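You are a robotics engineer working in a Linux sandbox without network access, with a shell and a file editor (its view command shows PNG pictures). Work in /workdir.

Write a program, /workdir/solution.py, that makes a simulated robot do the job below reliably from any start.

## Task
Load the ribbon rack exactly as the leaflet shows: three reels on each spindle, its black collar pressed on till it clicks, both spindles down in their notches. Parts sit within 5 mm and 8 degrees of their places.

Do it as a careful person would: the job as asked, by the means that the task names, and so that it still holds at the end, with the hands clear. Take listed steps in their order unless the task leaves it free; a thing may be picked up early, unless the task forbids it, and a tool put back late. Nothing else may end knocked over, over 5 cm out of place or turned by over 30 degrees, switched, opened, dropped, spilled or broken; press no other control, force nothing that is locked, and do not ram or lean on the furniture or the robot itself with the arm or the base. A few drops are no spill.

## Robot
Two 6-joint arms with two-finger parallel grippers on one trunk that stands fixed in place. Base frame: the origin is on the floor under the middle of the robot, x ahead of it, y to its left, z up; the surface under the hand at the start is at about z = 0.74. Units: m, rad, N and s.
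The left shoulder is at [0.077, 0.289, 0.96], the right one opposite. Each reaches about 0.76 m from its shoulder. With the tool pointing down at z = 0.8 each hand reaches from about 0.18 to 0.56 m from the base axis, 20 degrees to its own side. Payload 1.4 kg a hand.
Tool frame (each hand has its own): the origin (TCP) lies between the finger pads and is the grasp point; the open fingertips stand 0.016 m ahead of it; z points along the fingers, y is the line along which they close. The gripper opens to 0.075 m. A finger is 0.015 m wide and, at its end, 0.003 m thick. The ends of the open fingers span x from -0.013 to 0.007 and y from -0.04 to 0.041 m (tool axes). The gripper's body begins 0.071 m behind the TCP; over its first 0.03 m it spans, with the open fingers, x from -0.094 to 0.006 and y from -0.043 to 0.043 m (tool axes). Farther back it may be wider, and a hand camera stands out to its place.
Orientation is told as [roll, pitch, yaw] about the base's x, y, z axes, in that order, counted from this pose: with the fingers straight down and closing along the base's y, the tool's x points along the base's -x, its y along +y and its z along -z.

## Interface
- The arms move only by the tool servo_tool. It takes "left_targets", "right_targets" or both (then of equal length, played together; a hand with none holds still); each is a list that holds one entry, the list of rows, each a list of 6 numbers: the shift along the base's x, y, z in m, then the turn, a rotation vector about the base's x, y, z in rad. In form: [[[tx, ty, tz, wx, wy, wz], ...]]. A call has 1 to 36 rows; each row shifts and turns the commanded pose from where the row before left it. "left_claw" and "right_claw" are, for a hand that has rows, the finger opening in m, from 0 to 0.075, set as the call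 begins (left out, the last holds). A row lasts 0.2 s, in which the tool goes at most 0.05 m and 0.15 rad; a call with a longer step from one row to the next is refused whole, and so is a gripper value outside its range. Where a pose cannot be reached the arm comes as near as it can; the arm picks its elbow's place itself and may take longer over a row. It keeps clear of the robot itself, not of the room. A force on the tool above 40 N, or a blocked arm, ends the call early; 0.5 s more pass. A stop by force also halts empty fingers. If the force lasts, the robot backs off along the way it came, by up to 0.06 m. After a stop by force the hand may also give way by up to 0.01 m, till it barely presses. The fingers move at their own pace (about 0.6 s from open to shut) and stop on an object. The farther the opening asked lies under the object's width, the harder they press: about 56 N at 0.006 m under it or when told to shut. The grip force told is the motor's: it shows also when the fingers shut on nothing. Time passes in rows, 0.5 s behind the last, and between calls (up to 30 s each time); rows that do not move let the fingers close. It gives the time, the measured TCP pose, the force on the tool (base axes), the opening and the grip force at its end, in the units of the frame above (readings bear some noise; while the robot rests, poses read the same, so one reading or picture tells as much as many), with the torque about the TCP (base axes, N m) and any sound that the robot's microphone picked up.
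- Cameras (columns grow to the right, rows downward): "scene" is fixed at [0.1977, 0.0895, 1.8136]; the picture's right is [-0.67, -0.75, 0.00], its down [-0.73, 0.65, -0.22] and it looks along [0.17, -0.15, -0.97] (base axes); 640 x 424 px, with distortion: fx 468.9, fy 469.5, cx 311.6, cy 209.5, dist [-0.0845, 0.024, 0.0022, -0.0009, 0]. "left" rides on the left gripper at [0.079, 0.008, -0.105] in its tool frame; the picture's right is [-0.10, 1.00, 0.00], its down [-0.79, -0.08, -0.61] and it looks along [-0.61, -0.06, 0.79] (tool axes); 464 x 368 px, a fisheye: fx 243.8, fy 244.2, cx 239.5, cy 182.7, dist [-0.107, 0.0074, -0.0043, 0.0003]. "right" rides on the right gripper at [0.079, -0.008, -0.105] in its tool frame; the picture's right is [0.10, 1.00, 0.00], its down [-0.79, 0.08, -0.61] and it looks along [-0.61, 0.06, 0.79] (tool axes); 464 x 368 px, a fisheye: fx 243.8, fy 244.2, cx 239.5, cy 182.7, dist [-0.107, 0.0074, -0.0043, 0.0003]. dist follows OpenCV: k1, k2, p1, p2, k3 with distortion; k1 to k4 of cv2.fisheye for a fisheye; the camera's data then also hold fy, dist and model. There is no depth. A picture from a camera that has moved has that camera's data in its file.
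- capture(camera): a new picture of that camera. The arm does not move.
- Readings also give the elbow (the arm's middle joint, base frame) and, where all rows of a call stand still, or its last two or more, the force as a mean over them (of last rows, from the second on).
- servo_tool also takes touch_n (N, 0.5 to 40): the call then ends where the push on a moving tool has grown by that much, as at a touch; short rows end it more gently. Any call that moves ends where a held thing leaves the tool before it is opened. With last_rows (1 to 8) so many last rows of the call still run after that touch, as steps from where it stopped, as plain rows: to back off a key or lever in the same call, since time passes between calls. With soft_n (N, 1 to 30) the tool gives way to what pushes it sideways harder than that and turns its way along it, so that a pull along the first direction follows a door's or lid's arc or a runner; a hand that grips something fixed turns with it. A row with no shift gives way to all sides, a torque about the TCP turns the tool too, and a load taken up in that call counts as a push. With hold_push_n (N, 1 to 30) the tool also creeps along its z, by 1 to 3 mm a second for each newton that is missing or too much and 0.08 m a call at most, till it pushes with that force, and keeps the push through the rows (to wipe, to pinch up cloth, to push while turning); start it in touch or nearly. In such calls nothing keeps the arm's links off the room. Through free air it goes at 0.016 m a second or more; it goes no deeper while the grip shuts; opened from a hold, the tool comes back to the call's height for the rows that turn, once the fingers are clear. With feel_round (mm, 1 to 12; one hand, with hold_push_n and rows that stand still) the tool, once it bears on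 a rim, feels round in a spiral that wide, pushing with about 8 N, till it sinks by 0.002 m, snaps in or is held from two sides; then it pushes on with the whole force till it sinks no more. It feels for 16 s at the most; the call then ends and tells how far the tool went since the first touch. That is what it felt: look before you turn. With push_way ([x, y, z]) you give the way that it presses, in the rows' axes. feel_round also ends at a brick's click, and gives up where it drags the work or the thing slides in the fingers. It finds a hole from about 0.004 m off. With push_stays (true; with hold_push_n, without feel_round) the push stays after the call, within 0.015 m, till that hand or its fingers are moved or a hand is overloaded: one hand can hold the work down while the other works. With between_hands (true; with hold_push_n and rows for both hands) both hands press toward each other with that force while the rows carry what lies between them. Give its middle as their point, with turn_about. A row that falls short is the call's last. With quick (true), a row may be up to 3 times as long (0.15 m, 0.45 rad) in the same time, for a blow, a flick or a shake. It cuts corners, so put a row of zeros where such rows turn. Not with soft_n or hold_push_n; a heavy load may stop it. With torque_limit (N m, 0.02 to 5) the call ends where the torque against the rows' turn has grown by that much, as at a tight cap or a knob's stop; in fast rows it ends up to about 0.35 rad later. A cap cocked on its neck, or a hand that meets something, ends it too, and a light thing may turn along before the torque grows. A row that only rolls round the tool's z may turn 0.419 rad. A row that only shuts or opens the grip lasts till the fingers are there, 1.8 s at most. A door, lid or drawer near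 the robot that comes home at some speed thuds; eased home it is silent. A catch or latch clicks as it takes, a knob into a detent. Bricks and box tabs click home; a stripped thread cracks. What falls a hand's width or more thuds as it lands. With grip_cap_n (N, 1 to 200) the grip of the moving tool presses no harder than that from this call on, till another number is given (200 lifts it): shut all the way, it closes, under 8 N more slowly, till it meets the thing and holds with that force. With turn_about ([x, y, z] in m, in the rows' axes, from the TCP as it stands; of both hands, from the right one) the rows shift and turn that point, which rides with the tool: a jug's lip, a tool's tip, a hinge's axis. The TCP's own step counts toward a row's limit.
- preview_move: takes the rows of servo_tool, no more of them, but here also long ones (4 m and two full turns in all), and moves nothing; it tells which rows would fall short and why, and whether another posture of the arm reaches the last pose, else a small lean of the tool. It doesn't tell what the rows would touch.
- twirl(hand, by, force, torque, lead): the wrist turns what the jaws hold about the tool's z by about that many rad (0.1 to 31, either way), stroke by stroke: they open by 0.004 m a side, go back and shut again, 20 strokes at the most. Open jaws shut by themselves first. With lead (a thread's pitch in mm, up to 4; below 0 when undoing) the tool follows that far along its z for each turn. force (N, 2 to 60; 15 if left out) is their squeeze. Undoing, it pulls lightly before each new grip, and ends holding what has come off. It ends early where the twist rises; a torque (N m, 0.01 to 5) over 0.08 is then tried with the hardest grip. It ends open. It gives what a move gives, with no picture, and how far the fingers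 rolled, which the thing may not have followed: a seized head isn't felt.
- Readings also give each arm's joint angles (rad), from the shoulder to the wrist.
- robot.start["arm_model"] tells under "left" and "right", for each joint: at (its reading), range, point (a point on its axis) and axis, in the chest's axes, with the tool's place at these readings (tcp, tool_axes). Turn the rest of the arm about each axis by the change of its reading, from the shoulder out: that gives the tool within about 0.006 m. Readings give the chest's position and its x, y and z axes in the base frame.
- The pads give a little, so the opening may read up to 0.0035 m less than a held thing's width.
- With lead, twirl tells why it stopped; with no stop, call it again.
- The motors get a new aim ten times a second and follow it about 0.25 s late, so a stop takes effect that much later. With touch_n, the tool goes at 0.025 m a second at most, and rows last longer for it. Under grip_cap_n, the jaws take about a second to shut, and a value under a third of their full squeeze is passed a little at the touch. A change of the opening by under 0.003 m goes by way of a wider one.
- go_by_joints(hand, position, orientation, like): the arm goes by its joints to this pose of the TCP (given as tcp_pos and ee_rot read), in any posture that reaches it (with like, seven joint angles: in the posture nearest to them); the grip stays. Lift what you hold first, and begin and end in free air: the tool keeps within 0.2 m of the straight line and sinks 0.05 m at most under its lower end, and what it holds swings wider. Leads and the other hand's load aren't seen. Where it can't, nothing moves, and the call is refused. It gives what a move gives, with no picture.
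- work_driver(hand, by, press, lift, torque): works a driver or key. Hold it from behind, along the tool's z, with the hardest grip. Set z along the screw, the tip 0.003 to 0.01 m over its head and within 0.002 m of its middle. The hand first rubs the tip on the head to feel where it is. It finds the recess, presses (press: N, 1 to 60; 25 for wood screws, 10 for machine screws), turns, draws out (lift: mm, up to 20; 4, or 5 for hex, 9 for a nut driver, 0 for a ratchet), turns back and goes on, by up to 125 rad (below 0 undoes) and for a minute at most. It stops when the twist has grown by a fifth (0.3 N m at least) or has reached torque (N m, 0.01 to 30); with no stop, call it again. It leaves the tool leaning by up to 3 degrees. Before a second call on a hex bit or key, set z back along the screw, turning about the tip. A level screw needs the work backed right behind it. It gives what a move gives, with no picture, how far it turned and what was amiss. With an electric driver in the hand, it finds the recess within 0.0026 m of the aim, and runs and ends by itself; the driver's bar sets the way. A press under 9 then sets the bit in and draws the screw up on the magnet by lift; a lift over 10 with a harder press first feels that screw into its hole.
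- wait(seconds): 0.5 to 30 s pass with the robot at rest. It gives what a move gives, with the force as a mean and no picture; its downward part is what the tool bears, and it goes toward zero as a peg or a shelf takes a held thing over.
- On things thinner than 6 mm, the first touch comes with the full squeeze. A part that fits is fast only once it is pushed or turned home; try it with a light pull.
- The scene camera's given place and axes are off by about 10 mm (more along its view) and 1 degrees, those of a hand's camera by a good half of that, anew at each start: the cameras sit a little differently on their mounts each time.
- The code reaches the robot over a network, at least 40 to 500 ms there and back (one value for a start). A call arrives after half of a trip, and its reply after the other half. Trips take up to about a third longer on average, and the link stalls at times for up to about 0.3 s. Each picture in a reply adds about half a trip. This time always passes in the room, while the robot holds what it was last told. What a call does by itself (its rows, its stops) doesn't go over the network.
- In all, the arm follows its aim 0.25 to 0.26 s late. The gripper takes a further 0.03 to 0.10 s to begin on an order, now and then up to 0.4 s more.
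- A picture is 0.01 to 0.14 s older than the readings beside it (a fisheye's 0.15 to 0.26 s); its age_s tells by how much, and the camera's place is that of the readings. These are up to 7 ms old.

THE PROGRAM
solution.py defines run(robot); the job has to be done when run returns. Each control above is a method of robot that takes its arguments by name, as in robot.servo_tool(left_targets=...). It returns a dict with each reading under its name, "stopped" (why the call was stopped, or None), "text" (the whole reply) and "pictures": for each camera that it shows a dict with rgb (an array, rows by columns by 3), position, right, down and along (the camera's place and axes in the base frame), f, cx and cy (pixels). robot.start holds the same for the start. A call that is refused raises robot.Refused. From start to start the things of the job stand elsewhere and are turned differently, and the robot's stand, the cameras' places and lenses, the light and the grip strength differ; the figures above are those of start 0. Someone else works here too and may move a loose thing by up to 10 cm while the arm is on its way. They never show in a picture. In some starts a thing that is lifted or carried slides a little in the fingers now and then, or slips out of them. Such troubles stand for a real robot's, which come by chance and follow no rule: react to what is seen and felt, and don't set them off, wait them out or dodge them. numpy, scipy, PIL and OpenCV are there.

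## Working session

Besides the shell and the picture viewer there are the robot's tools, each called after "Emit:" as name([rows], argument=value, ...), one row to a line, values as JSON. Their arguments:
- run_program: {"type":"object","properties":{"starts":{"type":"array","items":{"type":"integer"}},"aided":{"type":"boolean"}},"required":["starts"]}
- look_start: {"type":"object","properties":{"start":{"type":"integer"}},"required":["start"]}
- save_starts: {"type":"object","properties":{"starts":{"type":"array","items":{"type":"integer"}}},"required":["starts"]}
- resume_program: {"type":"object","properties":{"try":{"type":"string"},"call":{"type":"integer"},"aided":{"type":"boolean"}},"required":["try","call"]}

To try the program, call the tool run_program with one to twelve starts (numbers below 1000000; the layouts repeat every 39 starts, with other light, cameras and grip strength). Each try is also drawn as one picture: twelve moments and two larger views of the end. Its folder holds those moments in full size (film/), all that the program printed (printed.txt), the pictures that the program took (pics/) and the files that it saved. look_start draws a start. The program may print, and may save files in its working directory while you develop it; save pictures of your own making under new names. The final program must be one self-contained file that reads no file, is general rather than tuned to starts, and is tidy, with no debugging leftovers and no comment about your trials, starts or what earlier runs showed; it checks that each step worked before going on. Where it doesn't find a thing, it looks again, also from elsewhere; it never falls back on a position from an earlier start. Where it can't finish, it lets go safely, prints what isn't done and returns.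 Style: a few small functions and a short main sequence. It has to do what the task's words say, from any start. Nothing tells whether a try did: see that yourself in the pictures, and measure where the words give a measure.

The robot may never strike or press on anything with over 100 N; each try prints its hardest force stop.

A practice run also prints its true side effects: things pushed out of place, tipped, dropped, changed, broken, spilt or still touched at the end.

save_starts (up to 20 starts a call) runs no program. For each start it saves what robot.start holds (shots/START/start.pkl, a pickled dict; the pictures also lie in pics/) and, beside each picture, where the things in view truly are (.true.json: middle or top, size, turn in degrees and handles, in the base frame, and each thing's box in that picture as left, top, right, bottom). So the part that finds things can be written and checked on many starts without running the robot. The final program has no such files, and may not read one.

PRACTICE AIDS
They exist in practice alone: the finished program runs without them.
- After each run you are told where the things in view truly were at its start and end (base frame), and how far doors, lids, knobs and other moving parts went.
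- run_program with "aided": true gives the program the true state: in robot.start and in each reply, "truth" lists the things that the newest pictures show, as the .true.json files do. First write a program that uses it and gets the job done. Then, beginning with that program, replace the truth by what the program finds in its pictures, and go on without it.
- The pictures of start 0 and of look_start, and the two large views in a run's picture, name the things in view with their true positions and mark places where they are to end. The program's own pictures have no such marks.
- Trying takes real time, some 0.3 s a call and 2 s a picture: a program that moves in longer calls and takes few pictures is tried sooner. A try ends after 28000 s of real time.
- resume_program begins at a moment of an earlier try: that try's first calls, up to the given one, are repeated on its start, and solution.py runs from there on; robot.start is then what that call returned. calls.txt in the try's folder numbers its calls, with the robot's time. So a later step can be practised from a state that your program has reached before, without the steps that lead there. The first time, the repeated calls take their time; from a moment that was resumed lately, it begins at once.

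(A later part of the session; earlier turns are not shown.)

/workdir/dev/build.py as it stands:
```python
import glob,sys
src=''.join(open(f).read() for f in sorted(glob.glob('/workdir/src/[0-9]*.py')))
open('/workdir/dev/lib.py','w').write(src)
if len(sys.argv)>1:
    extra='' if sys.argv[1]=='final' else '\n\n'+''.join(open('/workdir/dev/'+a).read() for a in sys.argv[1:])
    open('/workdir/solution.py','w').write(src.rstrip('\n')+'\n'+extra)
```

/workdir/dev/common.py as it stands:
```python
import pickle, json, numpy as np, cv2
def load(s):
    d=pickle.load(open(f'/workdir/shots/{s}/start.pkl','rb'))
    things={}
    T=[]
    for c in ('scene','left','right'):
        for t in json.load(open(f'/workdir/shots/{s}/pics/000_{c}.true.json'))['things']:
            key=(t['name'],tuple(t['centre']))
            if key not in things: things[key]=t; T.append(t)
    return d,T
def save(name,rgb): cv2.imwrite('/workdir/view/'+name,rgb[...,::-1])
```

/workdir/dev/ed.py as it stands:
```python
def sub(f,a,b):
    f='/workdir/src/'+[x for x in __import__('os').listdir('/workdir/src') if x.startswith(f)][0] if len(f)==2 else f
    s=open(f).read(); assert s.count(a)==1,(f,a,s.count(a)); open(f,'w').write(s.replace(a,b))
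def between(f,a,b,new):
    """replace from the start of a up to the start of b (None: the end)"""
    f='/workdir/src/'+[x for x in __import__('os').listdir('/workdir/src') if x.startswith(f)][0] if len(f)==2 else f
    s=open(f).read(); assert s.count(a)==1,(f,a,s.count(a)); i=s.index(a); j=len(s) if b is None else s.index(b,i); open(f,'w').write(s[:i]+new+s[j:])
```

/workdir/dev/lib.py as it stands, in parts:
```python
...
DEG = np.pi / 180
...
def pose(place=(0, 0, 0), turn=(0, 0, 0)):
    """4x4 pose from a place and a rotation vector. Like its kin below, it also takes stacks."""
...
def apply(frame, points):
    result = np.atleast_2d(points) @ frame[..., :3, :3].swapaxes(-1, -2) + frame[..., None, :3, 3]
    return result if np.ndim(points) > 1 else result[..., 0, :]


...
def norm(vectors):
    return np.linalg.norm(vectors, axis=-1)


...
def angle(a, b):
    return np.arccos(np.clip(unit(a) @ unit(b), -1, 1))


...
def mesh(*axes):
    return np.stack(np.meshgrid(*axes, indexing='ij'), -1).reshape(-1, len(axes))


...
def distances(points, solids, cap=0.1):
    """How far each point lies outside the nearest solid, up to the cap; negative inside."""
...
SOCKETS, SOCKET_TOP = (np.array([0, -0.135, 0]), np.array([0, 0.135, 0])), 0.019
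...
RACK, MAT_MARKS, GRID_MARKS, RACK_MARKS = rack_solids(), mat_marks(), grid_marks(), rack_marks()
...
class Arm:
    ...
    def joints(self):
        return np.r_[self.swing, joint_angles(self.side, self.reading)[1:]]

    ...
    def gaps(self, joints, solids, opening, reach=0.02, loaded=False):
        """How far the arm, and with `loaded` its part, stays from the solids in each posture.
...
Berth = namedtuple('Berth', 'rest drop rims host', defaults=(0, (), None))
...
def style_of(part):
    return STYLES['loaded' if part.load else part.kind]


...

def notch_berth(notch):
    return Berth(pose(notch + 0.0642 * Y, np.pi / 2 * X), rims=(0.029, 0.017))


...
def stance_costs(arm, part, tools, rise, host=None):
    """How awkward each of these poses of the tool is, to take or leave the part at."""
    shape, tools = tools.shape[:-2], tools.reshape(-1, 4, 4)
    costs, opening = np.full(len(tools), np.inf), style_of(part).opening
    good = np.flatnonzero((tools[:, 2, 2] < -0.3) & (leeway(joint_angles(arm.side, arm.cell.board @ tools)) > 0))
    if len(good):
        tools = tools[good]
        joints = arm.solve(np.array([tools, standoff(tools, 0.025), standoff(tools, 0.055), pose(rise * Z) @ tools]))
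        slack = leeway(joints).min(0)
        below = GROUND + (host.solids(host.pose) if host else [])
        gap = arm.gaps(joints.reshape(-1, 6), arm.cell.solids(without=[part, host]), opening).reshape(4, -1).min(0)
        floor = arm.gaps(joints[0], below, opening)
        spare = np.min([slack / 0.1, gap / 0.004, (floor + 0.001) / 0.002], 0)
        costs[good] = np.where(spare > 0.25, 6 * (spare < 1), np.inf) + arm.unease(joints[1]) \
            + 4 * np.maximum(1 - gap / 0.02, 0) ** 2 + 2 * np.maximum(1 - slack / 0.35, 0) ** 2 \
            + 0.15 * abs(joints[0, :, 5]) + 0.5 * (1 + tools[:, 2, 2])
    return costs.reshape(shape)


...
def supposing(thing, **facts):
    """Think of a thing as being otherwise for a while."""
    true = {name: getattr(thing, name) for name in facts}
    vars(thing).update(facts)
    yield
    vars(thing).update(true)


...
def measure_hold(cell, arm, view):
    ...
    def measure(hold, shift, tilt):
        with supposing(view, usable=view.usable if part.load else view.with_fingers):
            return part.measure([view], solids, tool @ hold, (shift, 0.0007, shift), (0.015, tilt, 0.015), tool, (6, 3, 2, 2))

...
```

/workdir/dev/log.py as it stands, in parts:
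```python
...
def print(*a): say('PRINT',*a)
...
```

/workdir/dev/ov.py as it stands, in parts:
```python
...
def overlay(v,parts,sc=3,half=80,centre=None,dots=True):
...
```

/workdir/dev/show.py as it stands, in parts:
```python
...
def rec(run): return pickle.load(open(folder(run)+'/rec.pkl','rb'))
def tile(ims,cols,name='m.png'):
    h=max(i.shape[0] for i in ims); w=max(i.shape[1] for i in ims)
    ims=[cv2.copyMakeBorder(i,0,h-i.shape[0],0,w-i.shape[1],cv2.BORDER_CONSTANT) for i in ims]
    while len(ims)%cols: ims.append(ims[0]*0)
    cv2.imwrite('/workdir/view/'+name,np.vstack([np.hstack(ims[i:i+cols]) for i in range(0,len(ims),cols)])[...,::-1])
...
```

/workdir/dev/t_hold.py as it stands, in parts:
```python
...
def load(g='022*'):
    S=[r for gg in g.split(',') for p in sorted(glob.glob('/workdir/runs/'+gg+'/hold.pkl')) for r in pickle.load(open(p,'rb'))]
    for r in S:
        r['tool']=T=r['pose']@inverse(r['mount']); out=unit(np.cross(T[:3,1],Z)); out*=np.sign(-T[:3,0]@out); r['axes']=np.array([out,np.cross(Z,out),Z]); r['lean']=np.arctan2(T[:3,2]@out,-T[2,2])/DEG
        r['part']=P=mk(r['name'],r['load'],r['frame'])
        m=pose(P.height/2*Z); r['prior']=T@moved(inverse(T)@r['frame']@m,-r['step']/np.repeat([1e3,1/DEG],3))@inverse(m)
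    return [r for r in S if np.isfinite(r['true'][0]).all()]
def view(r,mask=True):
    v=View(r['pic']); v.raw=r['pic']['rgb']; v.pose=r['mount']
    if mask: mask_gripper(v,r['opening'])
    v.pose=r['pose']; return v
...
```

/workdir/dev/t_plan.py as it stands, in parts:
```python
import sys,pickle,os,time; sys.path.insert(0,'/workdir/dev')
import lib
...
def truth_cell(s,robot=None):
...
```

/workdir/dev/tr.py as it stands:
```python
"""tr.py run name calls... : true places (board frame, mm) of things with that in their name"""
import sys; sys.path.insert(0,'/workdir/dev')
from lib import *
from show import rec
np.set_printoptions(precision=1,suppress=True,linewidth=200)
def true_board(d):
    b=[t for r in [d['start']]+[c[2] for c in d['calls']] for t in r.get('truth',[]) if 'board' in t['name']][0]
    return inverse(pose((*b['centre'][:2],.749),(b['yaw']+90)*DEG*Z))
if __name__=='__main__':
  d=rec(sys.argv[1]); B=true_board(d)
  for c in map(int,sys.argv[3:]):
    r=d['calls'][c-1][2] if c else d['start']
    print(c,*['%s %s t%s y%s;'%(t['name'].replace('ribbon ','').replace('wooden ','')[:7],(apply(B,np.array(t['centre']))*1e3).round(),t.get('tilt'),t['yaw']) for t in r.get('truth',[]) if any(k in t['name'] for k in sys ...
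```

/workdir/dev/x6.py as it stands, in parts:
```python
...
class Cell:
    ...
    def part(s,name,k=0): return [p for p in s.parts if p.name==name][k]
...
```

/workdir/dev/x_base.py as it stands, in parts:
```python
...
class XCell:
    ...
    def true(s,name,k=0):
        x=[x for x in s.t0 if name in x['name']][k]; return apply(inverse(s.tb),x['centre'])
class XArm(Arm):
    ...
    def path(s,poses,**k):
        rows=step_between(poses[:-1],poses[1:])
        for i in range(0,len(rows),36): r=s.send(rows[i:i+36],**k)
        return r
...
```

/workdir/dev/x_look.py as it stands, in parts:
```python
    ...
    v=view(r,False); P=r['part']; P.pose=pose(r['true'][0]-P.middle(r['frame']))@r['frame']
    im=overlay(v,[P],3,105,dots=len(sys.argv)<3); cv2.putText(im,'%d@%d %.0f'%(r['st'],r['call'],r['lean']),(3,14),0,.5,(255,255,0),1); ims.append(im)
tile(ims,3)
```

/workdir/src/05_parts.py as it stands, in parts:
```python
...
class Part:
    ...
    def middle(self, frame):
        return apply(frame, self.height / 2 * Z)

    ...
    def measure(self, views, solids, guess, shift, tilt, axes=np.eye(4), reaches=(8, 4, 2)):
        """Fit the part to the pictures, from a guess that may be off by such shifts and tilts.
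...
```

```bash
cd /workdir && awk '$1>=259 && $1<=273' runs/022_start80/log.txt | cut -c1-200; python3 dev/tr.py 22/80 rack,yellow,red,green,spindle 262 264 266 268 269 270; echo; awk '$1>=586 && $1<=608' runs/022_start81/log.txt | cut -c1-170; python3 dev/tr.py 22/81 rack,spindle 590 592 594 596 598 599 600 601 602 603 605
```

```text
 259   396s      glide r [  -4.5 -138.5  120.6] lag [-0.4  0.7  6.8] F [-0.4 -0.1 -1.1] 
 260   396s   look r  735/1052 [-0.  -0.1 -0.   0.   0.1  0.1]
 260   396s     loc blue 0 0.95 [95.2 92.7] at [  -0.4 -134.9   31.4] moved [-0.4  0.1  0.5] axis [-0.   0.  57.3]
 260   396s     loc blue 0 0.95 [95.2 92.7] at [  -0.4 -134.9   31.4] moved [-0.4  0.1  0.5] axis [-0.   0.  57.3]
 260   396s TAKE yellow by left cost 2.9 lean 20 from [ 85.9 114.4  -0.5] to [   0.  -135.    52.9]
 261   402s      travel r [-169.9 -542.8  250.5] lag [-3.3  1.9 -0.1] F [ 2.  -1.4  1. ] 
 262   408s      travel l [ 86.4 132.6  74.6] lag [ 0.8 -1.9 -2.1] F [-2.5  0.9 -0.6] 
 263   408s   look l  178/799 589/826 [-3.9 -5.7  4.3 -0.9  1.9  0. ]
 264   408s   look l  593/829 [-0.  0.  0.  0. -0. -0.]
 264   408s     loc yellow 0 0.97 [96.6 96.6 96.6] at [ 86.  114.9   0.3] moved [0.  0.5 0.8] axis [-0.  -0.2 57.3]
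 265   410s      glide l [ 86.9 127.4  46.4] lag [-0.2 -1.3 -2.6] F [0.9 0.9 0.4] 
 266   410s   look l  459/657 [ 0.3  0.4  0.1 -0.1  0.  -0. ]
 266   410s     loc yellow 0 0.96 [96. 96. 96.] at [ 86.1 115.    0.4] moved [0.  0.1 0. ] axis [-0.1 -0.2 57.3]
 267   413s      nudge l [ -0.8  -6.8 -27.3] [ 87.4 120.4  20.5] lag [-1.2 -0.8 -3.8] F [0.  0.3 1.3] 
 268   413s      nudge l [-1.1  0.7 -1.4] [ 86.5 120.4  18.5] lag [-1.4 -0.1 -3.1] F [0.5 0.7 0.7] 
 269   415s      grip l [ 82.  121.4  18.6] lag [ 3.2 -1.1 -3.3] F [-0.5  1.1  2.3] 
 270   416s      glide l [ 79.6 115.5  35.4] lag [2.  0.2 5. ] F [ 1.8  1.2 -0.9] 
 270   416s   held, opening 52.1 force 43
 270   416s PUT yellow [   0.  -135.    52.9]
 271   421s      travel l [   0.4 -133.4  155. ] lag [ 0.2 -0.9 -1.5] F [-3.5  1.9 -1. ] 
 272   421s   look l  499/787 [-0.6  0.1 -3.1  0.7 -0.6 -0. ]
 272   421s     hold yellow True 0.58 best 0.80 [-1.1  0.2 -0.6  0.1 -1.8 -0.1] foot [   0.9 -133.8  152.8]
 272   421s     fit spindle 1 0.87 at [  -0.3 -135.1    1. ] moved [-0.9 -0.1  1. ] axis [ 0.3  0.1 57.3] turned 0.6
 273   424s      glide l [   0.7 -135.1  145.5] lag [-0.4  0.1 -2.6] F [ 1.4 -1.2  1. ] 
262 spindle [-21.  -1.  56.] t90 y0.0; red ree [-21.  22.  55.] t90 y-180.0; green r [-21. -24.  55.] t90 y0.0; spindle [   0. -135.   65.] t0 y160.0; yellow  [ 86. 114.  11.] t0 y-114.0; rack [20.  0. 47.] t0 y-90.0;
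264 spindle [-21.  -1.  56.] t90 y0.0; red ree [-21.  22.  55.] t90 y-180.0; green r [-21. -24.  55.] t90 y0.0; spindle [   0. -135.   65.] t0 y160.0; yellow  [ 86. 114.  11.] t0 y-114.0; rack [20.  0. 47.] t0 y-90.0;
266 spindle [-21.  -1.  56.] t90 y0.0; red ree [-21.  22.  55.] t90 y-180.0; green r [-21. -24.  55.] t90 y0.0; spindle [   0. -135.   65.] t0 y160.0; yellow  [ 86. 114.  11.] t0 y-114.0; rack [20.  0. 47.] t0 y-90.0;
268 spindle [-21.  -1.  56.] t90 y0.0; red ree [-21.  22.  55.] t90 y-180.0; green r [-21. -24.  55.] t90 y0.0; spindle [   0. -135.   65.] t0 y160.0; yellow  [ 86. 114.  11.] t0 y-114.0; rack [20.  0. 47.] t0 y-90.0;
269 spindle [-17.   3.  56.] t90 y-2.0; red ree [-16.  26.  55.] t90 y178.0; green r [-18. -19.  55.] t90 y-2.0; spindle [   0. -135.   65.] t0 y160.0; yellow  [ 81. 114.  11.] t0 y-113.0; rack [22.  2. 47.] t0 y-92.0;
270 spindle [-17.   3.  56.] t90 y-2.0; red ree [-16.  26.  55.] t90 y178.0; green r [-18. -19.  55.] t90 y-2.0; spindle [   0. -135.   65.] t0 y160.0; yellow  [ 80. 114.  45.] t0 y-113.0; rack [22.  2. 47.] t0 y-92.0;

 586  1024s      nudge r [-0.7 -0.6 -0.9] [ 60.6  65.4 103. ] lag [-1.7  0.2 -6.1] F [ 0.4 -1.2  1.2] 
 586  1024s   rim at [60.  64.2 98.5]
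 587  1025s      nudge r [-0.4 -0.8 -1.7] [ 60.4  65.8 102.9] lag [-2.4 -0.5 -7.4] F [ 0.1 -0.3  2.1] 
 588  1026s      nudge r [-0.3 -1.1 -1.3] [ 60.3  66.3 102.7] lag [-3.1 -1.8 -8.1] F [-0.3 -1.4  2.8] 
 589  1027s      nudge r [-0.3 -1.5 -0.7] [ 60.2  66.2 102.7] lag [-3.5 -3.2 -8.4] F [ 2.2 -0.5  2. ] 
 590  1028s      nudge r [-0.3 -1.4 -0.3] [ 60.5  65.3 102.8] lag [-4.3 -3.8 -8.6] F [0.8 1.1 1.9] 
 591  1029s      nudge r [ -0.6  -0.8 -13.2] [ 60.6  65.8 101.5] lag [ -5.4  -5.2 -19.1] F [-5.2 -3.2  4.9] 
 591  1029s   RIM spindle right 98 False calls 5
 592  1030s      nudge r [ 0.   0.  35.1] [ 54.   59.3 110.6] lag [2.4 1.5 4.3] F [ 0.3  0.3 -3. ] 
 593  1032s      nudge r [0.  0.  0.3] [ 53.9  59.3 110.4] lag [2.4 1.5 4.8] F [-0.9  0.  -1.5] 
 594  1032s   look r  232/398 [ 1.  -1.2 -0.7  0.1  0.2 -0.2]
 594  1032s     hold spindle True 0.65 best 0.65 [ 0.  -0.   0.  -0.1 -0.4 -0.1] foot [ 55.1  58.1 110.2]
 595  1038s      nudge r [ 3.3  4.4 -7.2] [ 59.7  61.  107.3] lag [2.2 2.1 0.2] F [-3.  -1.5  1.8] 
 596  1039s      nudge r [ 0.3  2.4 -4.6] [ 61.2  62.9 103.2] lag [ 1.1  2.5 -0.4] F [-2.4 -2.4 -0.2] 
 596  1039s   rim at [59.7 64.4 98.5]
 597  1040s      nudge r [-0.7  1.  -1.5] [ 61.6  63.3 103.8] lag [ 0.   3.1 -2.3] F [-0.1 -0.7  0.7] 
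 598  1040s      nudge r [-0.9  0.8 -2. ] [ 61.8  63.6 103.1] lag [-1.   3.6 -3.5] F [ 1.3 -0.9  1.7] 
 599  1041s      nudge r [-1.   0.6 -1.2] [ 61.7  64.  102.7] lag [-1.7  3.8 -4.1] F [ 1.4 -2.   2.8] 
 600  1042s      nudge r [-0.8  0.3 -0.7] [ 61.6  64.  102.1] lag [-2.3  4.1 -4.1] F [ 1.5 -2.5  2.2] 
 601  1044s      nudge r [ -0.7   0.3 -13. ] [62.2 65.2 87.4] lag [-3.5  3.2 -2.7] F [-1.9 -3.5  0.5] 
 601  1044s   RIM spindle right 98 True calls 5
 602  1044s      nudge r [-1.1 -0.5 -5.5] [62.1 64.8 85.4] lag [-4.5  3.  -5.9] F [ 1.5 -2.3  1.3] 
 603  1046s      glide r [61.3 -4.8 82.8] lag [-1.4  1.7  0.5] F [-1.3  0.9 -2.8] 
 604  1047s      grip r [60.9 -4.6 82.8] lag [-0.6  1.3  0.5] F [-0.5  0.3 -0.9] 
 605  1048s      glide r [ 59.9 -29.5 128.6] lag [1.9 1.2 3.5] F [-0.9  0.6 -0.9] 
 606  1048s   look r  256/440 [-3.1 -0.6  1.2 -0.2 -0.5 -0.3]
 606  1048s     loc spindle 4 0.50 [49.7 44.7] at [58.5 65.  82.2] moved [-0.7  0.8  0.4] axis [  0.7 -57.3  -0.3]
 606  1048s     loc spindle 4 0.50 [49.7 44.7] at [58.5 65.  82.2] moved [-0.7  0.8  0.4] axis [  0.7 -57.3  -0.3]
 606  1048s RECOVER 3
 607  1054s      travel r [ -71.3 -446.1  251.1] lag [-4.2  0.   0.9] F [ 0.8  0.5 -0.8] 
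 608  1054s END rss 223 cpu 205
590 spindle [-21.   1.  56.] t90 y179.0; spindle [ 60.   6. 105.] t95 y-175.0; rack [20.  1. 47.] t0 y-91.0;
592 spindle [-21.   1.  56.] t90 y180.0; spindle [ 54.  -1. 112.] t92 y-179.0; rack [20.  1. 47.] t0 y-91.0;
594 spindle [-21.   1.  56.] t90 y180.0; spindle [ 54.  -1. 112.] t92 y-179.0; rack [20.  1. 47.] t0 y-91.0;
596 spindle [-21.   1.  56.] t90 y179.0; spindle [ 59.   4. 106.] t93 y-177.0; rack [20.  1. 47.] t0 y-91.0;
598 spindle [-21.   1.  56.] t90 y178.0; spindle [ 59.   4. 106.] t92 y-177.0; rack [20.  1. 47.] t0 y-91.0;
599 spindle [-21.   1.  56.] t90 y108.0; spindle [ 59.   4. 106.] t93 y-177.0; rack [20.  2. 48.] t0 y-91.0;
600 spindle [-21.   1.  56.] t90 y96.0; spindle [ 59.   4. 105.] t94 y-176.0; rack [20.  2. 48.] t0 y-91.0;
601 spindle [-19.   2.  56.] t90 y-179.0; spindle [60.  5. 90.] t90 y-179.0; rack [21.  3. 47.] t0 y-89.0;
602 spindle [-19.   2.  56.] t90 y-180.0; spindle [60.  5. 88.] t91 y-178.0; rack [21.  3. 47.] t0 y-89.0;
603 spindle [-19.   2.  56.] t90 y-179.0; spindle [60.  5. 87.] t91 y-179.0; rack [21.  3. 47.] t0 y-89.0;
605 spindle [-19.   2.  56.] t90 y-179.0; spindle [60.  5. 82.] t90 y-179.0; rack [21.  3. 47.] t0 y-89.0;
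```

```bash
cd /workdir && cat > dev/x_o3.py <<'E'
from t_hold import *
S=[r for r in load() if r['load']]; ims=[]; A=[]
class C:
    def solids(s,without): return RACK
for r in S:
    v=view(r); P=r['part']; e=lambda f:(r['true'][0]-P.middle(f))*1e3
    o=[]
    for mask in (1,0):
        with supposing(v,usable=v.usable if mask else v.with_fingers):
            f,sh=P.measure([v],RACK,r['prior'],(0.0015, 0.0007, 0.0015), (0.015, 0.03, 0.015),r['tool'],(6,3,2,2))
            f2,sh2=P.measure([v],RACK,f,(0.004, 0.0007, 0.004), (0.015, 0.1, 0.015),r['tool'],(6,3,2,2))
        o+=[e(f),'%.2f'%sh,e(f2),'%.2f'%sh2,'tilt %.1f'%(angle(f2[:3,2],Z)/DEG)]
        if mask: P.pose=f2
    print(r['st'],r['call'],r['k'],'prior',e(r['prior']),'run',e(r['frame']),*o[:5],'true',r['true'][1],'|',*o[7:9])
    if r['k']==1 and len(ims)<6:
        im=overlay(v,[P],3,105); cv2.putText(im,'%d@%d %.0f'%(r['st'],r['call'],r['lean']),(3,14),0,.5,(255,255,0),1); ims.append(im)
tile(ims,3)
E
python3 dev/x_o3.py
```

```text
71 141 1 prior [-0.3  2.5 -0.2] run [ 0.3 -0.2  0.8] [ 0.1  2.1 -0.8] 0.76 [ 0.   2.2 -0.8] 0.76 tilt 91.4 true 90 | [-0.   2.3 -0.9] 0.78
71 311 1 prior [-1.1  1.2 -0.5] run [-0.2  2.8 -0.2] [-0.6  2.7  0.1] 0.74 [-0.5  2.7  0.1] 0.74 tilt 88.3 true 89 | [-0.6  3.  -0.1] 0.76
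72 231 1 prior [-0.4  2.3 -0.2] run [-0.1  0.7  1.1] [-0.2  2.2  0. ] 0.85 [-0.2  2.2  0. ] 0.85 tilt 89.6 true 90 | [-0.2  2.4 -0.1] 0.86
72 409 1 prior [ 0.4  2.6 -1. ] run [1.  1.2 4.5] [0.6 1.3 2.2] 0.57 [0.6 1.2 2.4] 0.57 tilt 86.9 true 90 | [0.7 1.6 2.1] 0.61
73 201 1 prior [ 0.1  1.4 -0.1] run [-0.1  3.1  1.6] [-0.1  2.7  1.5] 0.81 [-0.1  2.7  1.5] 0.81 tilt 87.6 true 89 | [-0.   2.8  1.6] 0.85
73 397 1 prior [-0.4  2.6 -1. ] run [-0.1  2.4 -0.1] [-0.1  2.2 -0.2] 0.77 [-0.1  2.2 -0.1] 0.76 tilt 90.0 true 90 | [-0.3  2.3 -0.2] 0.80
74 224 1 prior [-0.4  1.1 -0.8] run [-0.4  2.9  1.1] [-0.4  2.4  1. ] 0.75 [-0.4  2.4  1.1] 0.75 tilt 87.9 true 90 | [-0.4  2.5  1.1] 0.79
74 238 2 prior [-0.3  2.1  1.5] run [0.1 0.3 0.3] [-0.2  2.3  1.6] 0.71 [-0.2  2.3  1.6] 0.71 tilt 91.0 true 93 | [-0.1  2.3  1.6] 0.78
74 417 1 prior [0.1 1.3 0.1] run [0.8 2.1 4.6] [0.8 2.4 2.1] 0.61 [0.9 2.4 2.1] 0.59 tilt 86.6 true 89 | [0.9 2.6 2.1] 0.65
74 428 2 prior [0.8 1.  4.4] run [0.4 1.9 4.8] [0.4 2.4 4.7] 0.46 [0.  3.4 6.6] 0.45 tilt 86.6 true 97 | [0.5 3.1 5.9] 0.52
74 436 3 prior [0.6 2.1 5.2] run [1.4 2.  5. ] [1.2 2.7 4. ] 0.55 [1.2 3.  3.7] 0.54 tilt 91.2 true 97 | [1.2 2.6 4. ] 0.61
75 182 1 prior [-0.7  1.1 -1.1] run [-0.6  1.3 -0.1] [-0.3  2.8 -1.2] 0.85 [-0.2  2.9 -1.2] 0.86 tilt 88.1 true 88 | [-0.3  3.  -1.3] 0.89
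75 414 1 prior [-0.7  3.9 -1.3] run [-0.3  3.5 -0.4] [-0.4  3.1 -0.4] 0.78 [-0.1  3.2 -0.5] 0.73 tilt 88.8 true 88 | [-0.2  3.2 -0.5] 0.79
76 152 1 prior [ 0.7  2.3 -0.6] run [0.8 0.5 0.7] [ 1.   2.9 -0.8] 0.69 [ 1.1  2.9 -0.8] 0.70 tilt 89.7 true 89 | [ 1.1  2.8 -0.8] 0.72
76 307 1 prior [0.5 3.6 0.1] run [ 0.8  4.2 -0.3] [ 0.9  3.3 -0.2] 0.66 [ 0.9  3.3 -0.2] 0.66 tilt 91.1 true 90 | [ 1.   3.3 -0.2] 0.74
77 180 1 prior [ 0.1  1.6 -0.3] run [0.3 1.1 0.3] [ 0.4  3.2 -1. ] 0.82 [ 0.4  3.2 -1. ] 0.80 tilt 90.1 true 89 | [ 0.4  3.4 -1.1] 0.83
77 364 1 prior [ 0.2  1.4 -1.4] run [ 0.3 -0.1 -0.4] [-0.4  2.2  1.9] 0.58 [-0.4  2.1  2.1] 0.58 tilt 86.4 true 89 | [-0.4  2.4  1.9] 0.61
78 235 1 prior [ 0.2  2.3 -0. ] run [0.1 3.4 1.7] [0.2 2.7 1.5] 0.74 [0.2 2.7 1.6] 0.74 tilt 88.7 true 90 | [0.2 2.7 1.5] 0.80
78 248 2 prior [-0.2  2.6  1.9] run [0.3 2.4 1.8] [-0.1  2.8  2.1] 0.79 [-0.   2.8  2.1] 0.79 tilt 91.1 true 93 | [-0.1  2.9  2.1] 0.84
78 254 3 prior [-0.1  2.7  0.9] run [ 0.3  1.  -0.2] [0.1 3.1 1. ] 0.66 [0.  3.1 1. ] 0.65 tilt 91.6 true 93 | [0.1 3.1 1. ] 0.74
78 537 1 prior [ 0.1  2.  -0.3] run [ 0.3  3.1 -0.1] [0.3 2.6 0.2] 0.79 [0.3 2.6 0.2] 0.79 tilt 88.2 true 89 | [0.4 2.7 0.1] 0.85
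78 549 2 prior [ 0.5  2.5 -0.2] run [ 0.3  3.1 -0.7] [ 0.2  4.  -0.1] 0.36 [ 0.2  6.  -1.7] 0.38 tilt 92.9 true 93 | [0.3 2.4 0.5] 0.67
79 253 1 prior [ 0.4  1.8 -0.1] run [ 0.7 -0.3  0.9] [ 0.8  1.9 -0.5] 0.77 [ 0.7  2.  -0.6] 0.76 tilt 89.8 true 89 | [ 0.4  2.2 -1. ] 0.81
79 465 1 prior [ 0.2  0.8 -0.1] run [0.5 2.9 1.8] [0.5 2.4 1.8] 0.69 [0.5 2.4 1.9] 0.56 tilt 87.7 true 89 | [0.6 2.5 1.8] 0.76
80 163 1 prior [ 0.2  2.4 -0.8] run [0.2 3.2 1.9] [0.3 2.7 1.7] 0.81 [0.3 2.7 1.8] 0.81 tilt 87.5 true 89 | [0.4 2.7 1.8] 0.85
81 395 1 prior [ 0.7  1.9 -1.4] run [0.8 3.6 0.8] [0.7 3.3 0.8] 0.83 [0.8 3.4 0.8] 0.83 tilt 87.3 true 88 | [0.8 3.3 0.9] 0.87
81 581 1 prior [-0.2  4.  -1.7] run [-0.3  4.1  1.3] [-0.6  8.3 -1.2] 0.51 [-0.8  8.5 -1.1] 0.52 tilt 89.5 true 88 | [-0.4  3.6  1.3] 0.74
81 594 2 prior [-1.   4.3  2.3] run [-1.   4.3  2.3] [-1.   4.   2.2] 0.75 [-1.   4.   2.2] 0.75 tilt 90.6 true 92 | [-1.   4.1  2.3] 0.80
82 293 1 prior [ 0.5  0.7 -1. ] run [-0.2  0.2  0.2] [ 0.6  2.4 -1.1] 0.65 [ 0.6  2.5 -0.8] 0.77 tilt 88.8 true 88 | [ 0.8  2.6 -0.9] 0.83
82 499 1 prior [ 0.5  3.5 -1.3] run [0.5 3.9 1.3] [ 0.6  6.9 -1.3] 0.41 [ 0.1  7.9 -1.1] 0.49 tilt 89.4 true 89 | [0.5 3.3 1.2] 0.76
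82 512 2 prior [-0.3  3.4  2.2] run [0.1 1.1 0.7] [-0.6  3.3  3.2] 0.53 [-0.2  1.9  1.3] 0.71 tilt 92.7 true 93 | [-0.4  3.2  2. ] 0.76
```

View /workdir/view/m.png

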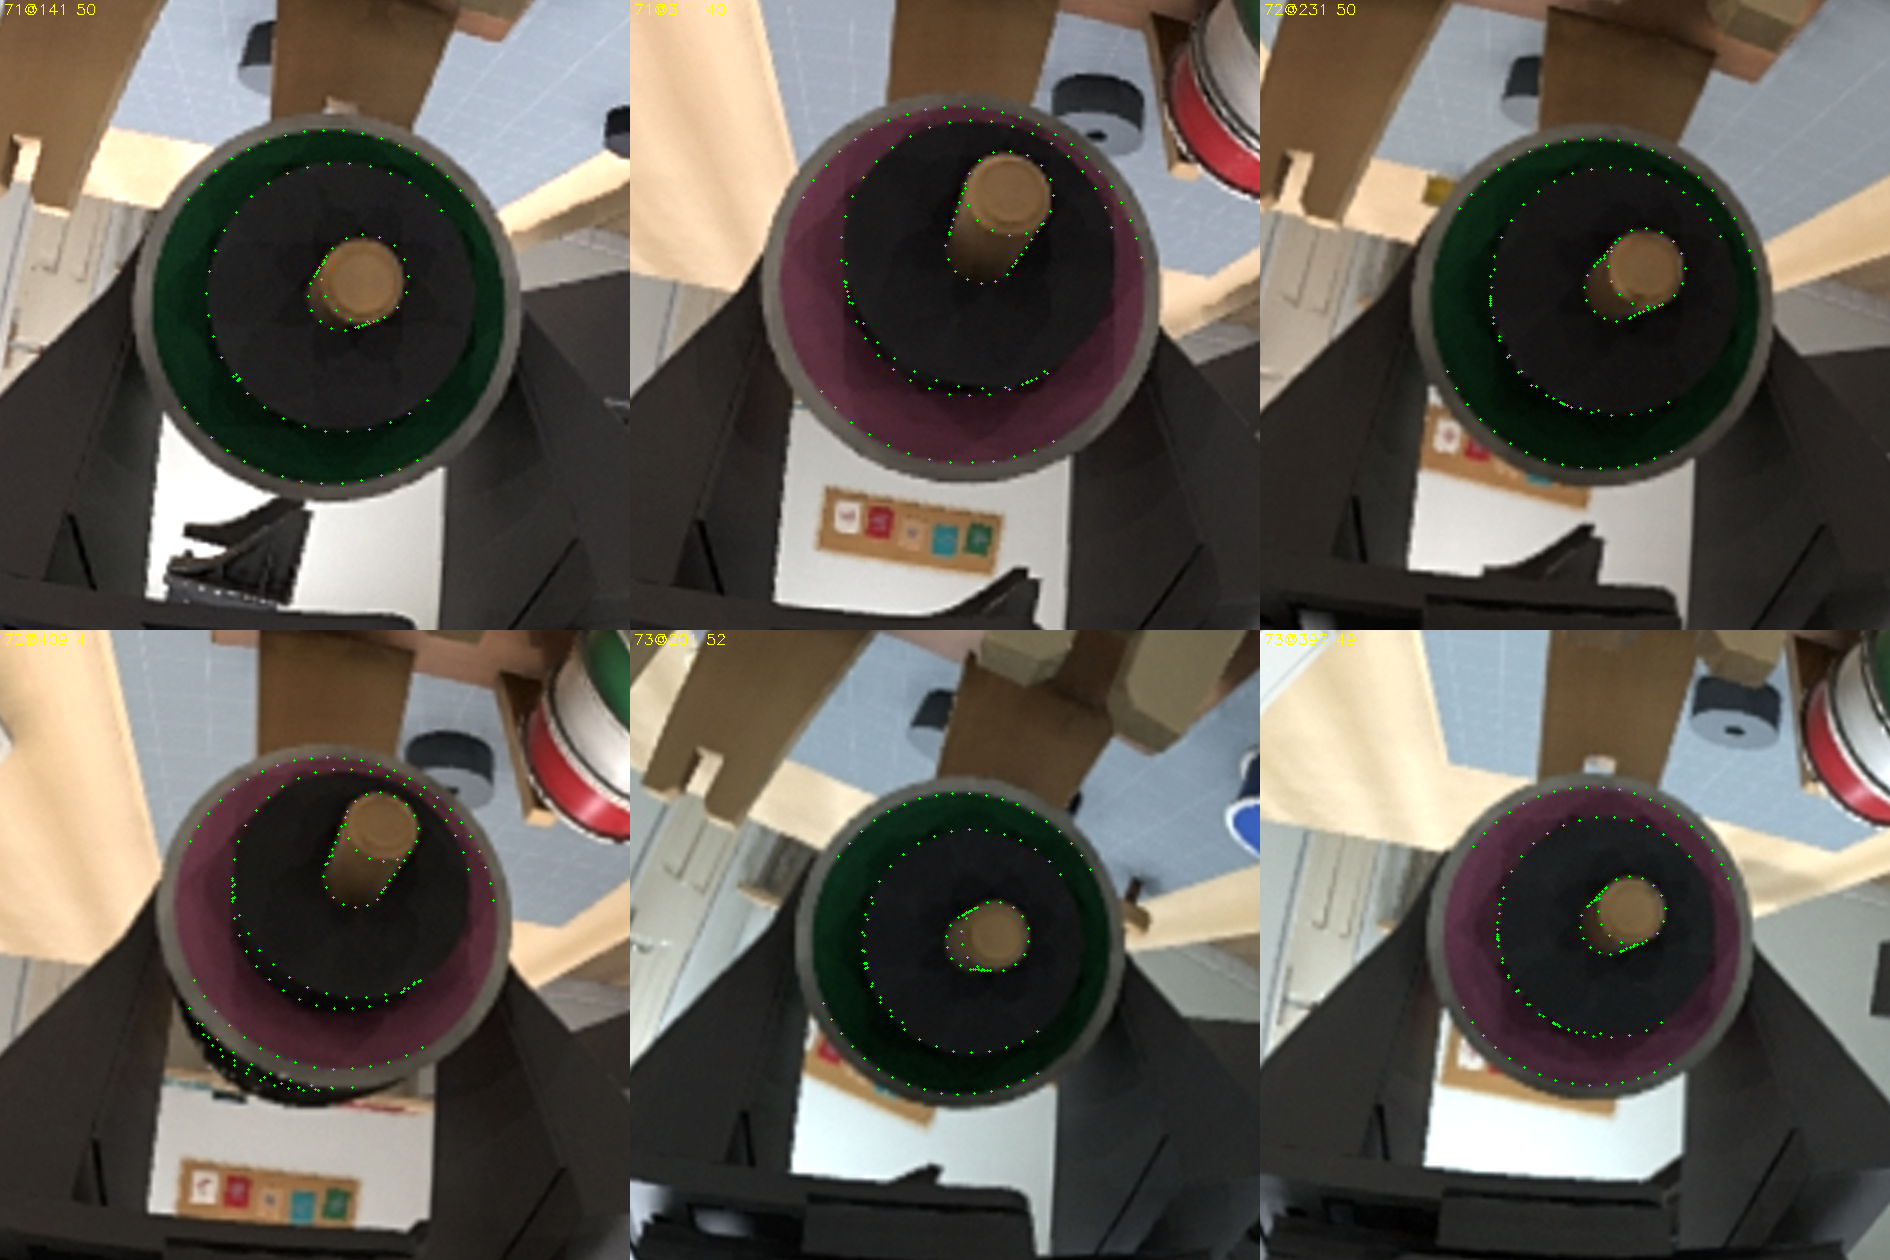

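```bash
cd /workdir && cat > dev/x_play.py <<'E'
from tr import *
import glob,pickle
A={'stand':[],'carry':[],'end':[]}
for p in sorted(glob.glob('/workdir/runs/022*')):
    d=pickle.load(open(p+'/rec.pkl','rb')); B=true_board(d); L=open(p+'/log.txt').read().splitlines()
    H=[r for r in pickle.load(open(p+'/hold.pkl','rb')) if r['load'] and r['k']==1]
    for r in H:
        for tag,c in(('stand',r['put']-3),('carry',r['call']),('end',len(d['calls']))):
            T=[(t['name'],apply(B,np.array(t['centre']))) for t in d['calls'][c-1][2]['truth']]
            near=lambda nm,x:min([t[1] for t in T if nm in t[0]] or [np.full(3,np.nan)],key=lambda t:norm(t-x))
            mid=near(r['load'][1],0); sp=near('spindle',mid); ax=Z if tag=='stand' else -Y
            A[tag].append([(near(n,mid)-sp)@ax*1e3 for n in r['load']]+[sp@ax*1e3])
for k,v in A.items(): v=np.array(v); print(k,np.nanmean(v,0).round(2).tolist(),np.nanstd(v,0).round(2).tolist())
print(np.array(A['end'])[:,4])
E
python3 dev/x_play.py; python3 - <<'E'
import json,glob
for t in json.load(open(glob.glob('/workdir/shots/0/*scene*.true.json')[0] if glob.glob('/workdir/shots/0/*scene*.true.json') else glob.glob('/workdir/shots/0/pics/*scene*.true.json')[0])): print(t)
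E
```

```text
stand [-23.0, -1.0, 21.0, 40.0, 65.0] [0.0, 0.0, 0.0, 0.0, 0.0]
carry [-22.91, 0.78, 22.96, 40.09, -0.87] [0.41, 0.51, 0.2, 0.28, 1.45]
end [-22.74, -0.22, 22.43, 40.04, -0.96] [0.53, 0.66, 0.71, 0.2, 1.37]
[ 1. -1.  1. -1.  0. -1. -1. -1.  0. -1. -1. -2.  0.  1. -1. -2.  1. -1. -3. -2. -5. -2. -1.]
time_s
things
```

```bash
cd /workdir && cat > /tmp/e.py <<'E'
import sys; sys.path.insert(0,'/workdir/dev')
from ed import *
sub('10',"usable=view.usable if part.load else view.with_fingers","usable=view.with_fingers")
sub('09',"""def notch_berth(notch):
    return Berth(pose(notch + 0.0642 * Y,""","""def notch_berth(notch):
    \"\"\"The place in the rack, allowing for how far a spindle slides out of its reels when lifted.\"\"\"
    return Berth(pose(notch + 0.0625 * Y,""")
sub('09',"""        gap = arm.gaps(joints.reshape(-1, 6), arm.cell.solids(without=[part, host]), opening).reshape(4, -1).min(0)
""","""        around = arm.cell.solids(without=[part, host])
        gap = np.r_[arm.gaps(np.vstack(joints[:3]), around, style.opening),
                    arm.gaps(np.vstack(joints[::3]), around, style.width)].reshape(5, -1).min(0)
""")
sub('09',"costs, opening = np.full(len(tools), np.inf), style_of(part).opening","costs, style = np.full(len(tools), np.inf), style_of(part)")
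sub('09',"floor = arm.gaps(joints[0], below, opening)","floor = arm.gaps(joints[0], below, style.opening)")
E
python3 /tmp/e.py && python3 dev/build.py && cat dev/t_plan.py dev/plot.py
```

```text
import sys,pickle,os,time; sys.path.insert(0,'/workdir/dev')
import lib
from lib import *
from common import load
np.set_printoptions(precision=0,suppress=True,linewidth=200)
def truth_cell(s,robot=None):
    r=pickle.load(open('/workdir/shots/%d/views.pkl'%s,'rb')); d,T=load(s)
    c=Cell.__new__(Cell); c.robot=robot; c.state=d; c.clicks=0; c.board=r['tb']
    ped=BODY[0]
    c.furniture=RACK+placed(inverse(c.board),[ped])+leaflet_solid(find_leaflet(list(r['views'].values())),.006)
    c.loose=[]; c.spindles=[]; c.busy=None
    for name,ctr,tilt,yaw in r['parts']:
        if name in('rack','board','leaflet'): continue
        p=Part(name)
        if name=='spindle' and tilt>45:
            V=list(r['views'].values()); turns=pose(turn=np.arange(0,360,3)[:,None]*DEG*Z)@LYING@pose(-p.height/2*Z); turns[:,:3,3]=ctr-turns[:,:3,2]*p.height/2
            p.pose=turns[presence(V,p,turns).argmax()]
        else: p.pose=resting(ctr,0 if name=='spindle' else SHAPES[p.kind][0][2])
        c.loose.append(p)
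    c.arms=[Arm(c,'left'),Arm(c,'right')]
    return c
def desc(m):
    return '%s:%s%.1f/%.0f'%(m.part.name[:3],m.arm.name[0],m.cost,np.arctan2(-m.grip[2,0],-m.grip[2,2])/DEG) if m.arm else 'inf'
if __name__=='__main__':
  for s in eval(sys.argv[1]):
    if not os.path.exists('/workdir/shots/%d/views.pkl'%s): continue
    c=truth_cell(s); t=time.time(); out=[]
    for k,names in enumerate(RECIPE):
        sc=[socket_cost(c,S,NOTCHES[k]) for S in SOCKETS]; S=SOCKETS[int(np.argmin(sc))]; out.append('[%.1f %.1f]'%tuple(sc))
        for i in range(4):
            m=clearing_move(c,S)
            if not m: break
            out.append('<'+desc(m)+'>'); m.part.pose=m.berth.rest
        def go(p,b):
            for i in range(4):
                try: m=next_move(c,p,b)
                except Setback: out.append('**FAIL '+p.name); p.pose=b.rest; return
                final=m.part is p and m.berth is b
                out.append(desc(m) if final else '('+desc(m)+')'); m.part.pose=m.berth.rest
                if final: return
        def choose(n): return min([p for p in c.loose if p.name==n],key=lambda p:norm(p.pose[:3,3]-S))
        sp=choose('spindle'); go(sp,socket_berth(S)); c.loose.remove(sp); c.spindles.append(sp)
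        for i,n in enumerate(names):
            p=choose(n); go(p,spindle_berth(S,sp,p)); c.loose.remove(p); sp.load.append(p)
        go(sp,notch_berth(NOTCHES[k])); out.append('|')
    print(s,' '.join(out),'%.0fs'%(time.time()-t),flush=True)
import cv2,numpy as np
COL=dict(g=(0,160,0),r=(230,0,0),b=(0,0,255),k=(0,0,0),m=(200,0,200),c=(0,170,170),y=(200,160,0))
def scatter(pts,xr,yr,title='',w=420,h=360):
    im=np.full((h,w,3),255,np.uint8); f=lambda x,y:(int(35+(x-xr[0])/(xr[1]-xr[0])*(w-45)),int(h-20-(y-yr[0])/(yr[1]-yr[0])*(h-35)))
    for x in np.linspace(*xr,7): cv2.line(im,f(x,yr[0]),f(x,yr[1]),(220,220,220)); cv2.putText(im,'%.3g'%x,(f(x,0)[0]-12,h-5),0,.35,(0,0,0))
    for y in np.linspace(*yr,7): cv2.line(im,f(xr[0],y),f(xr[1],y),(220,220,220)); cv2.putText(im,'%.3g'%y,(0,f(0,y)[1]+3),0,.35,(0,0,0))
    for x,y,c in pts: cv2.circle(im,f(x,y),2,COL[c],-1)
    cv2.putText(im,title,(40,11),0,.4,(0,0,0)); return im
```

```bash
cd /workdir && cat > dev/map.py <<'E'
"""map.py layouts : top view of layouts in the board frame"""
from t_plan import *
from show import tile
COL=dict(red=(200,0,0),white=(255,255,255),green=(0,130,0),blue=(0,0,220),yellow=(230,200,0),pink=(255,120,190),collar=(0,0,0),spindle=(150,90,30))
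def draw(c,title,k=520):
    im=np.full((int(.8*k),int(1.1*k),3),215,np.uint8); f=lambda p:(int((.55-p[1])*k),int((.36-p[0])*k))
    poly=lambda P,col:cv2.fillPoly(im,[np.array([f(p) for p in P])],col)
    poly([(-.15,-.34),(.15,-.34),(.15,.34),(-.15,.34)],(140,165,190)); poly([(-.062,-.062),(.102,-.062),(.102,.062),(-.062,.062)],(170,120,90))
    g=mesh(np.arange(-.44,.36,.004),np.arange(-.55,.55,.004),[0]); 
    for z,col in((.07,(120,120,120)),(0,(190,190,160))):
        for p in g[distances(g+z*Z,c.furniture[len(RACK):])<0]: cv2.circle(im,f(p),1,col,-1)
    for s in SOCKETS: cv2.circle(im,f(s),int(.02*k),(60,60,60),1)
    for a in c.arms: cv2.circle(im,f(a.shoulder),5,(255,0,0),-1); cv2.circle(im,f(a.shoulder),int(.55*k),(255,0,0),1); cv2.circle(im,f(a.shoulder),int(.2*k),(255,0,0),1)
    for p in c.loose+c.spindles:
        if p.kind=='spindle': cv2.line(im,f(p.pose[:3,3]),f(apply(p.pose,.127*Z)),COL[p.name],4)
        cv2.circle(im,f(apply(p.pose,.02*Z*(p.kind=='spindle'))),int((p.footing or .016)*k),COL[p.name],-1)
    cv2.putText(im,title,(5,18),0,.6,(0,0,0),2); return im
if __name__=='__main__': tile([draw(truth_cell(s),str(s)) for s in eval(sys.argv[1])],3)
E
python3 dev/map.py "[2,3,5,8,18,25]"; (python3 dev/dry.py "[2,5,18]" > /tmp/d1.txt 2>&1 &  python3 dev/dry.py "[25,8,3]" > /tmp/d2.txt 2>&1; wait); sleep 20; cat /tmp/d1.txt /tmp/d2.txt
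```

```text
Traceback (most recent call last):
  File "/workdir/dev/dry.py", line 42, in <module>
    if os.path.exists('/workdir/shots/%d/views.pkl'%s): dry(s)
                                                        ~~~^^^
  File "/workdir/dev/dry.py", line 38, in dry
    lib.run(r)
    ~~~~~~~^^^
  File "/workdir/dev/lib.py", line 1555, in run
    fill_and_lay(cell, names, notch)
    ~~~~~~~~~~~~^^^^^^^^^^^^^^^^^^^^
  File "/workdir/dev/lib.py", line 1526, in fill_and_lay
    persist(cell, cell.loose, lambda: clearing_move(cell, socket))
    ~~~~~~~^^^^^^^^^^^^^^^^^^^^^^^^^^^^^^^^^^^^^^^^^^^^^^^^^^^^^^^
  File "/workdir/dev/lib.py", line 1506, in persist
    put(cell, move.arm, move.berth)
    ~~~^^^^^^^^^^^^^^^^^^^^^^^^^^^^
  File "/workdir/dev/lib.py", line 1434, in put
    lower(cell, arm, berth)
    ~~~~~^^^^^^^^^^^^^^^^^^
  File "/workdir/dev/lib.py", line 1399, in lower
    rest = pose(aside) @ sight(cell, arm, berth)
                         ~~~~~^^^^^^^^^^^^^^^^^^
  File "/workdir/dev/lib.py", line 1347, in sight
    seen = measure_hold(cell, arm, view)
  File "/workdir/dev/lib.py", line 1334, in measure_hold
    frame, share = measure(arm.hold, 0.0015, 0.03)
                   ~~~~~~~^^^^^^^^^^^^^^^^^^^^^^^^
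  File "/workdir/dev/lib.py", line 1329, in measure
    with supposing(view, usable=view.with_fingers):
                                ^^^^^^^^^^^^^^^^^
AttributeError: 'NoneType' object has no attribute 'with_fingers'
Traceback (most recent call last):
  File "/workdir/dev/dry.py", line 42, in <module>
    if os.path.exists('/workdir/shots/%d/views.pkl'%s): dry(s)
                                                        ~~~^^^
  File "/workdir/dev/dry.py", line 38, in dry
    lib.run(r)
    ~~~~~~~^^^
  File "/workdir/dev/lib.py", line 1555, in run
    fill_and_lay(cell, names, notch)
    ~~~~~~~~~~~~^^^^^^^^^^^^^^^^^^^^
  File "/workdir/dev/lib.py", line 1528, in fill_and_lay
    bring(cell, spindle, socket_berth(socket))
    ~~~~~^^^^^^^^^^^^^^^^^^^^^^^^^^^^^^^^^^^^^
  File "/workdir/dev/lib.py", line 1514, in bring
    persist(cell, [*cell.loose, part], lambda: None if is_home(cell, part, berth) else next_move(cell, part, berth))
    ~~~~~~~^^^^^^^^^^^^^^^^^^^^^^^^^^^^^^^^^^^^^^^^^^^^^^^^^^^^^^^^^^^^^^^^^^^^^^^^^^^^^^^^^^^^^^^^^^^^^^^^^^^^^^^^^
  File "/workdir/dev/lib.py", line 1506, in persist
    put(cell, move.arm, move.berth)
    ~~~^^^^^^^^^^^^^^^^^^^^^^^^^^^^
  File "/workdir/dev/lib.py", line 1434, in put
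    lower(cell, arm, berth)
    ~~~~~^^^^^^^^^^^^^^^^^^
  File "/workdir/dev/lib.py", line 1399, in lower
    rest = pose(aside) @ sight(cell, arm, berth)
                         ~~~~~^^^^^^^^^^^^^^^^^^
  File "/workdir/dev/lib.py", line 1347, in sight
    seen = measure_hold(cell, arm, view)
  File "/workdir/dev/lib.py", line 1334, in measure_hold
    frame, share = measure(arm.hold, 0.0015, 0.03)
                   ~~~~~~~^^^^^^^^^^^^^^^^^^^^^^^^
  File "/workdir/dev/lib.py", line 1329, in measure
    with supposing(view, usable=view.with_fingers):
                                ^^^^^^^^^^^^^^^^^
AttributeError: 'NoneType' object has no attribute 'with_fingers'
```

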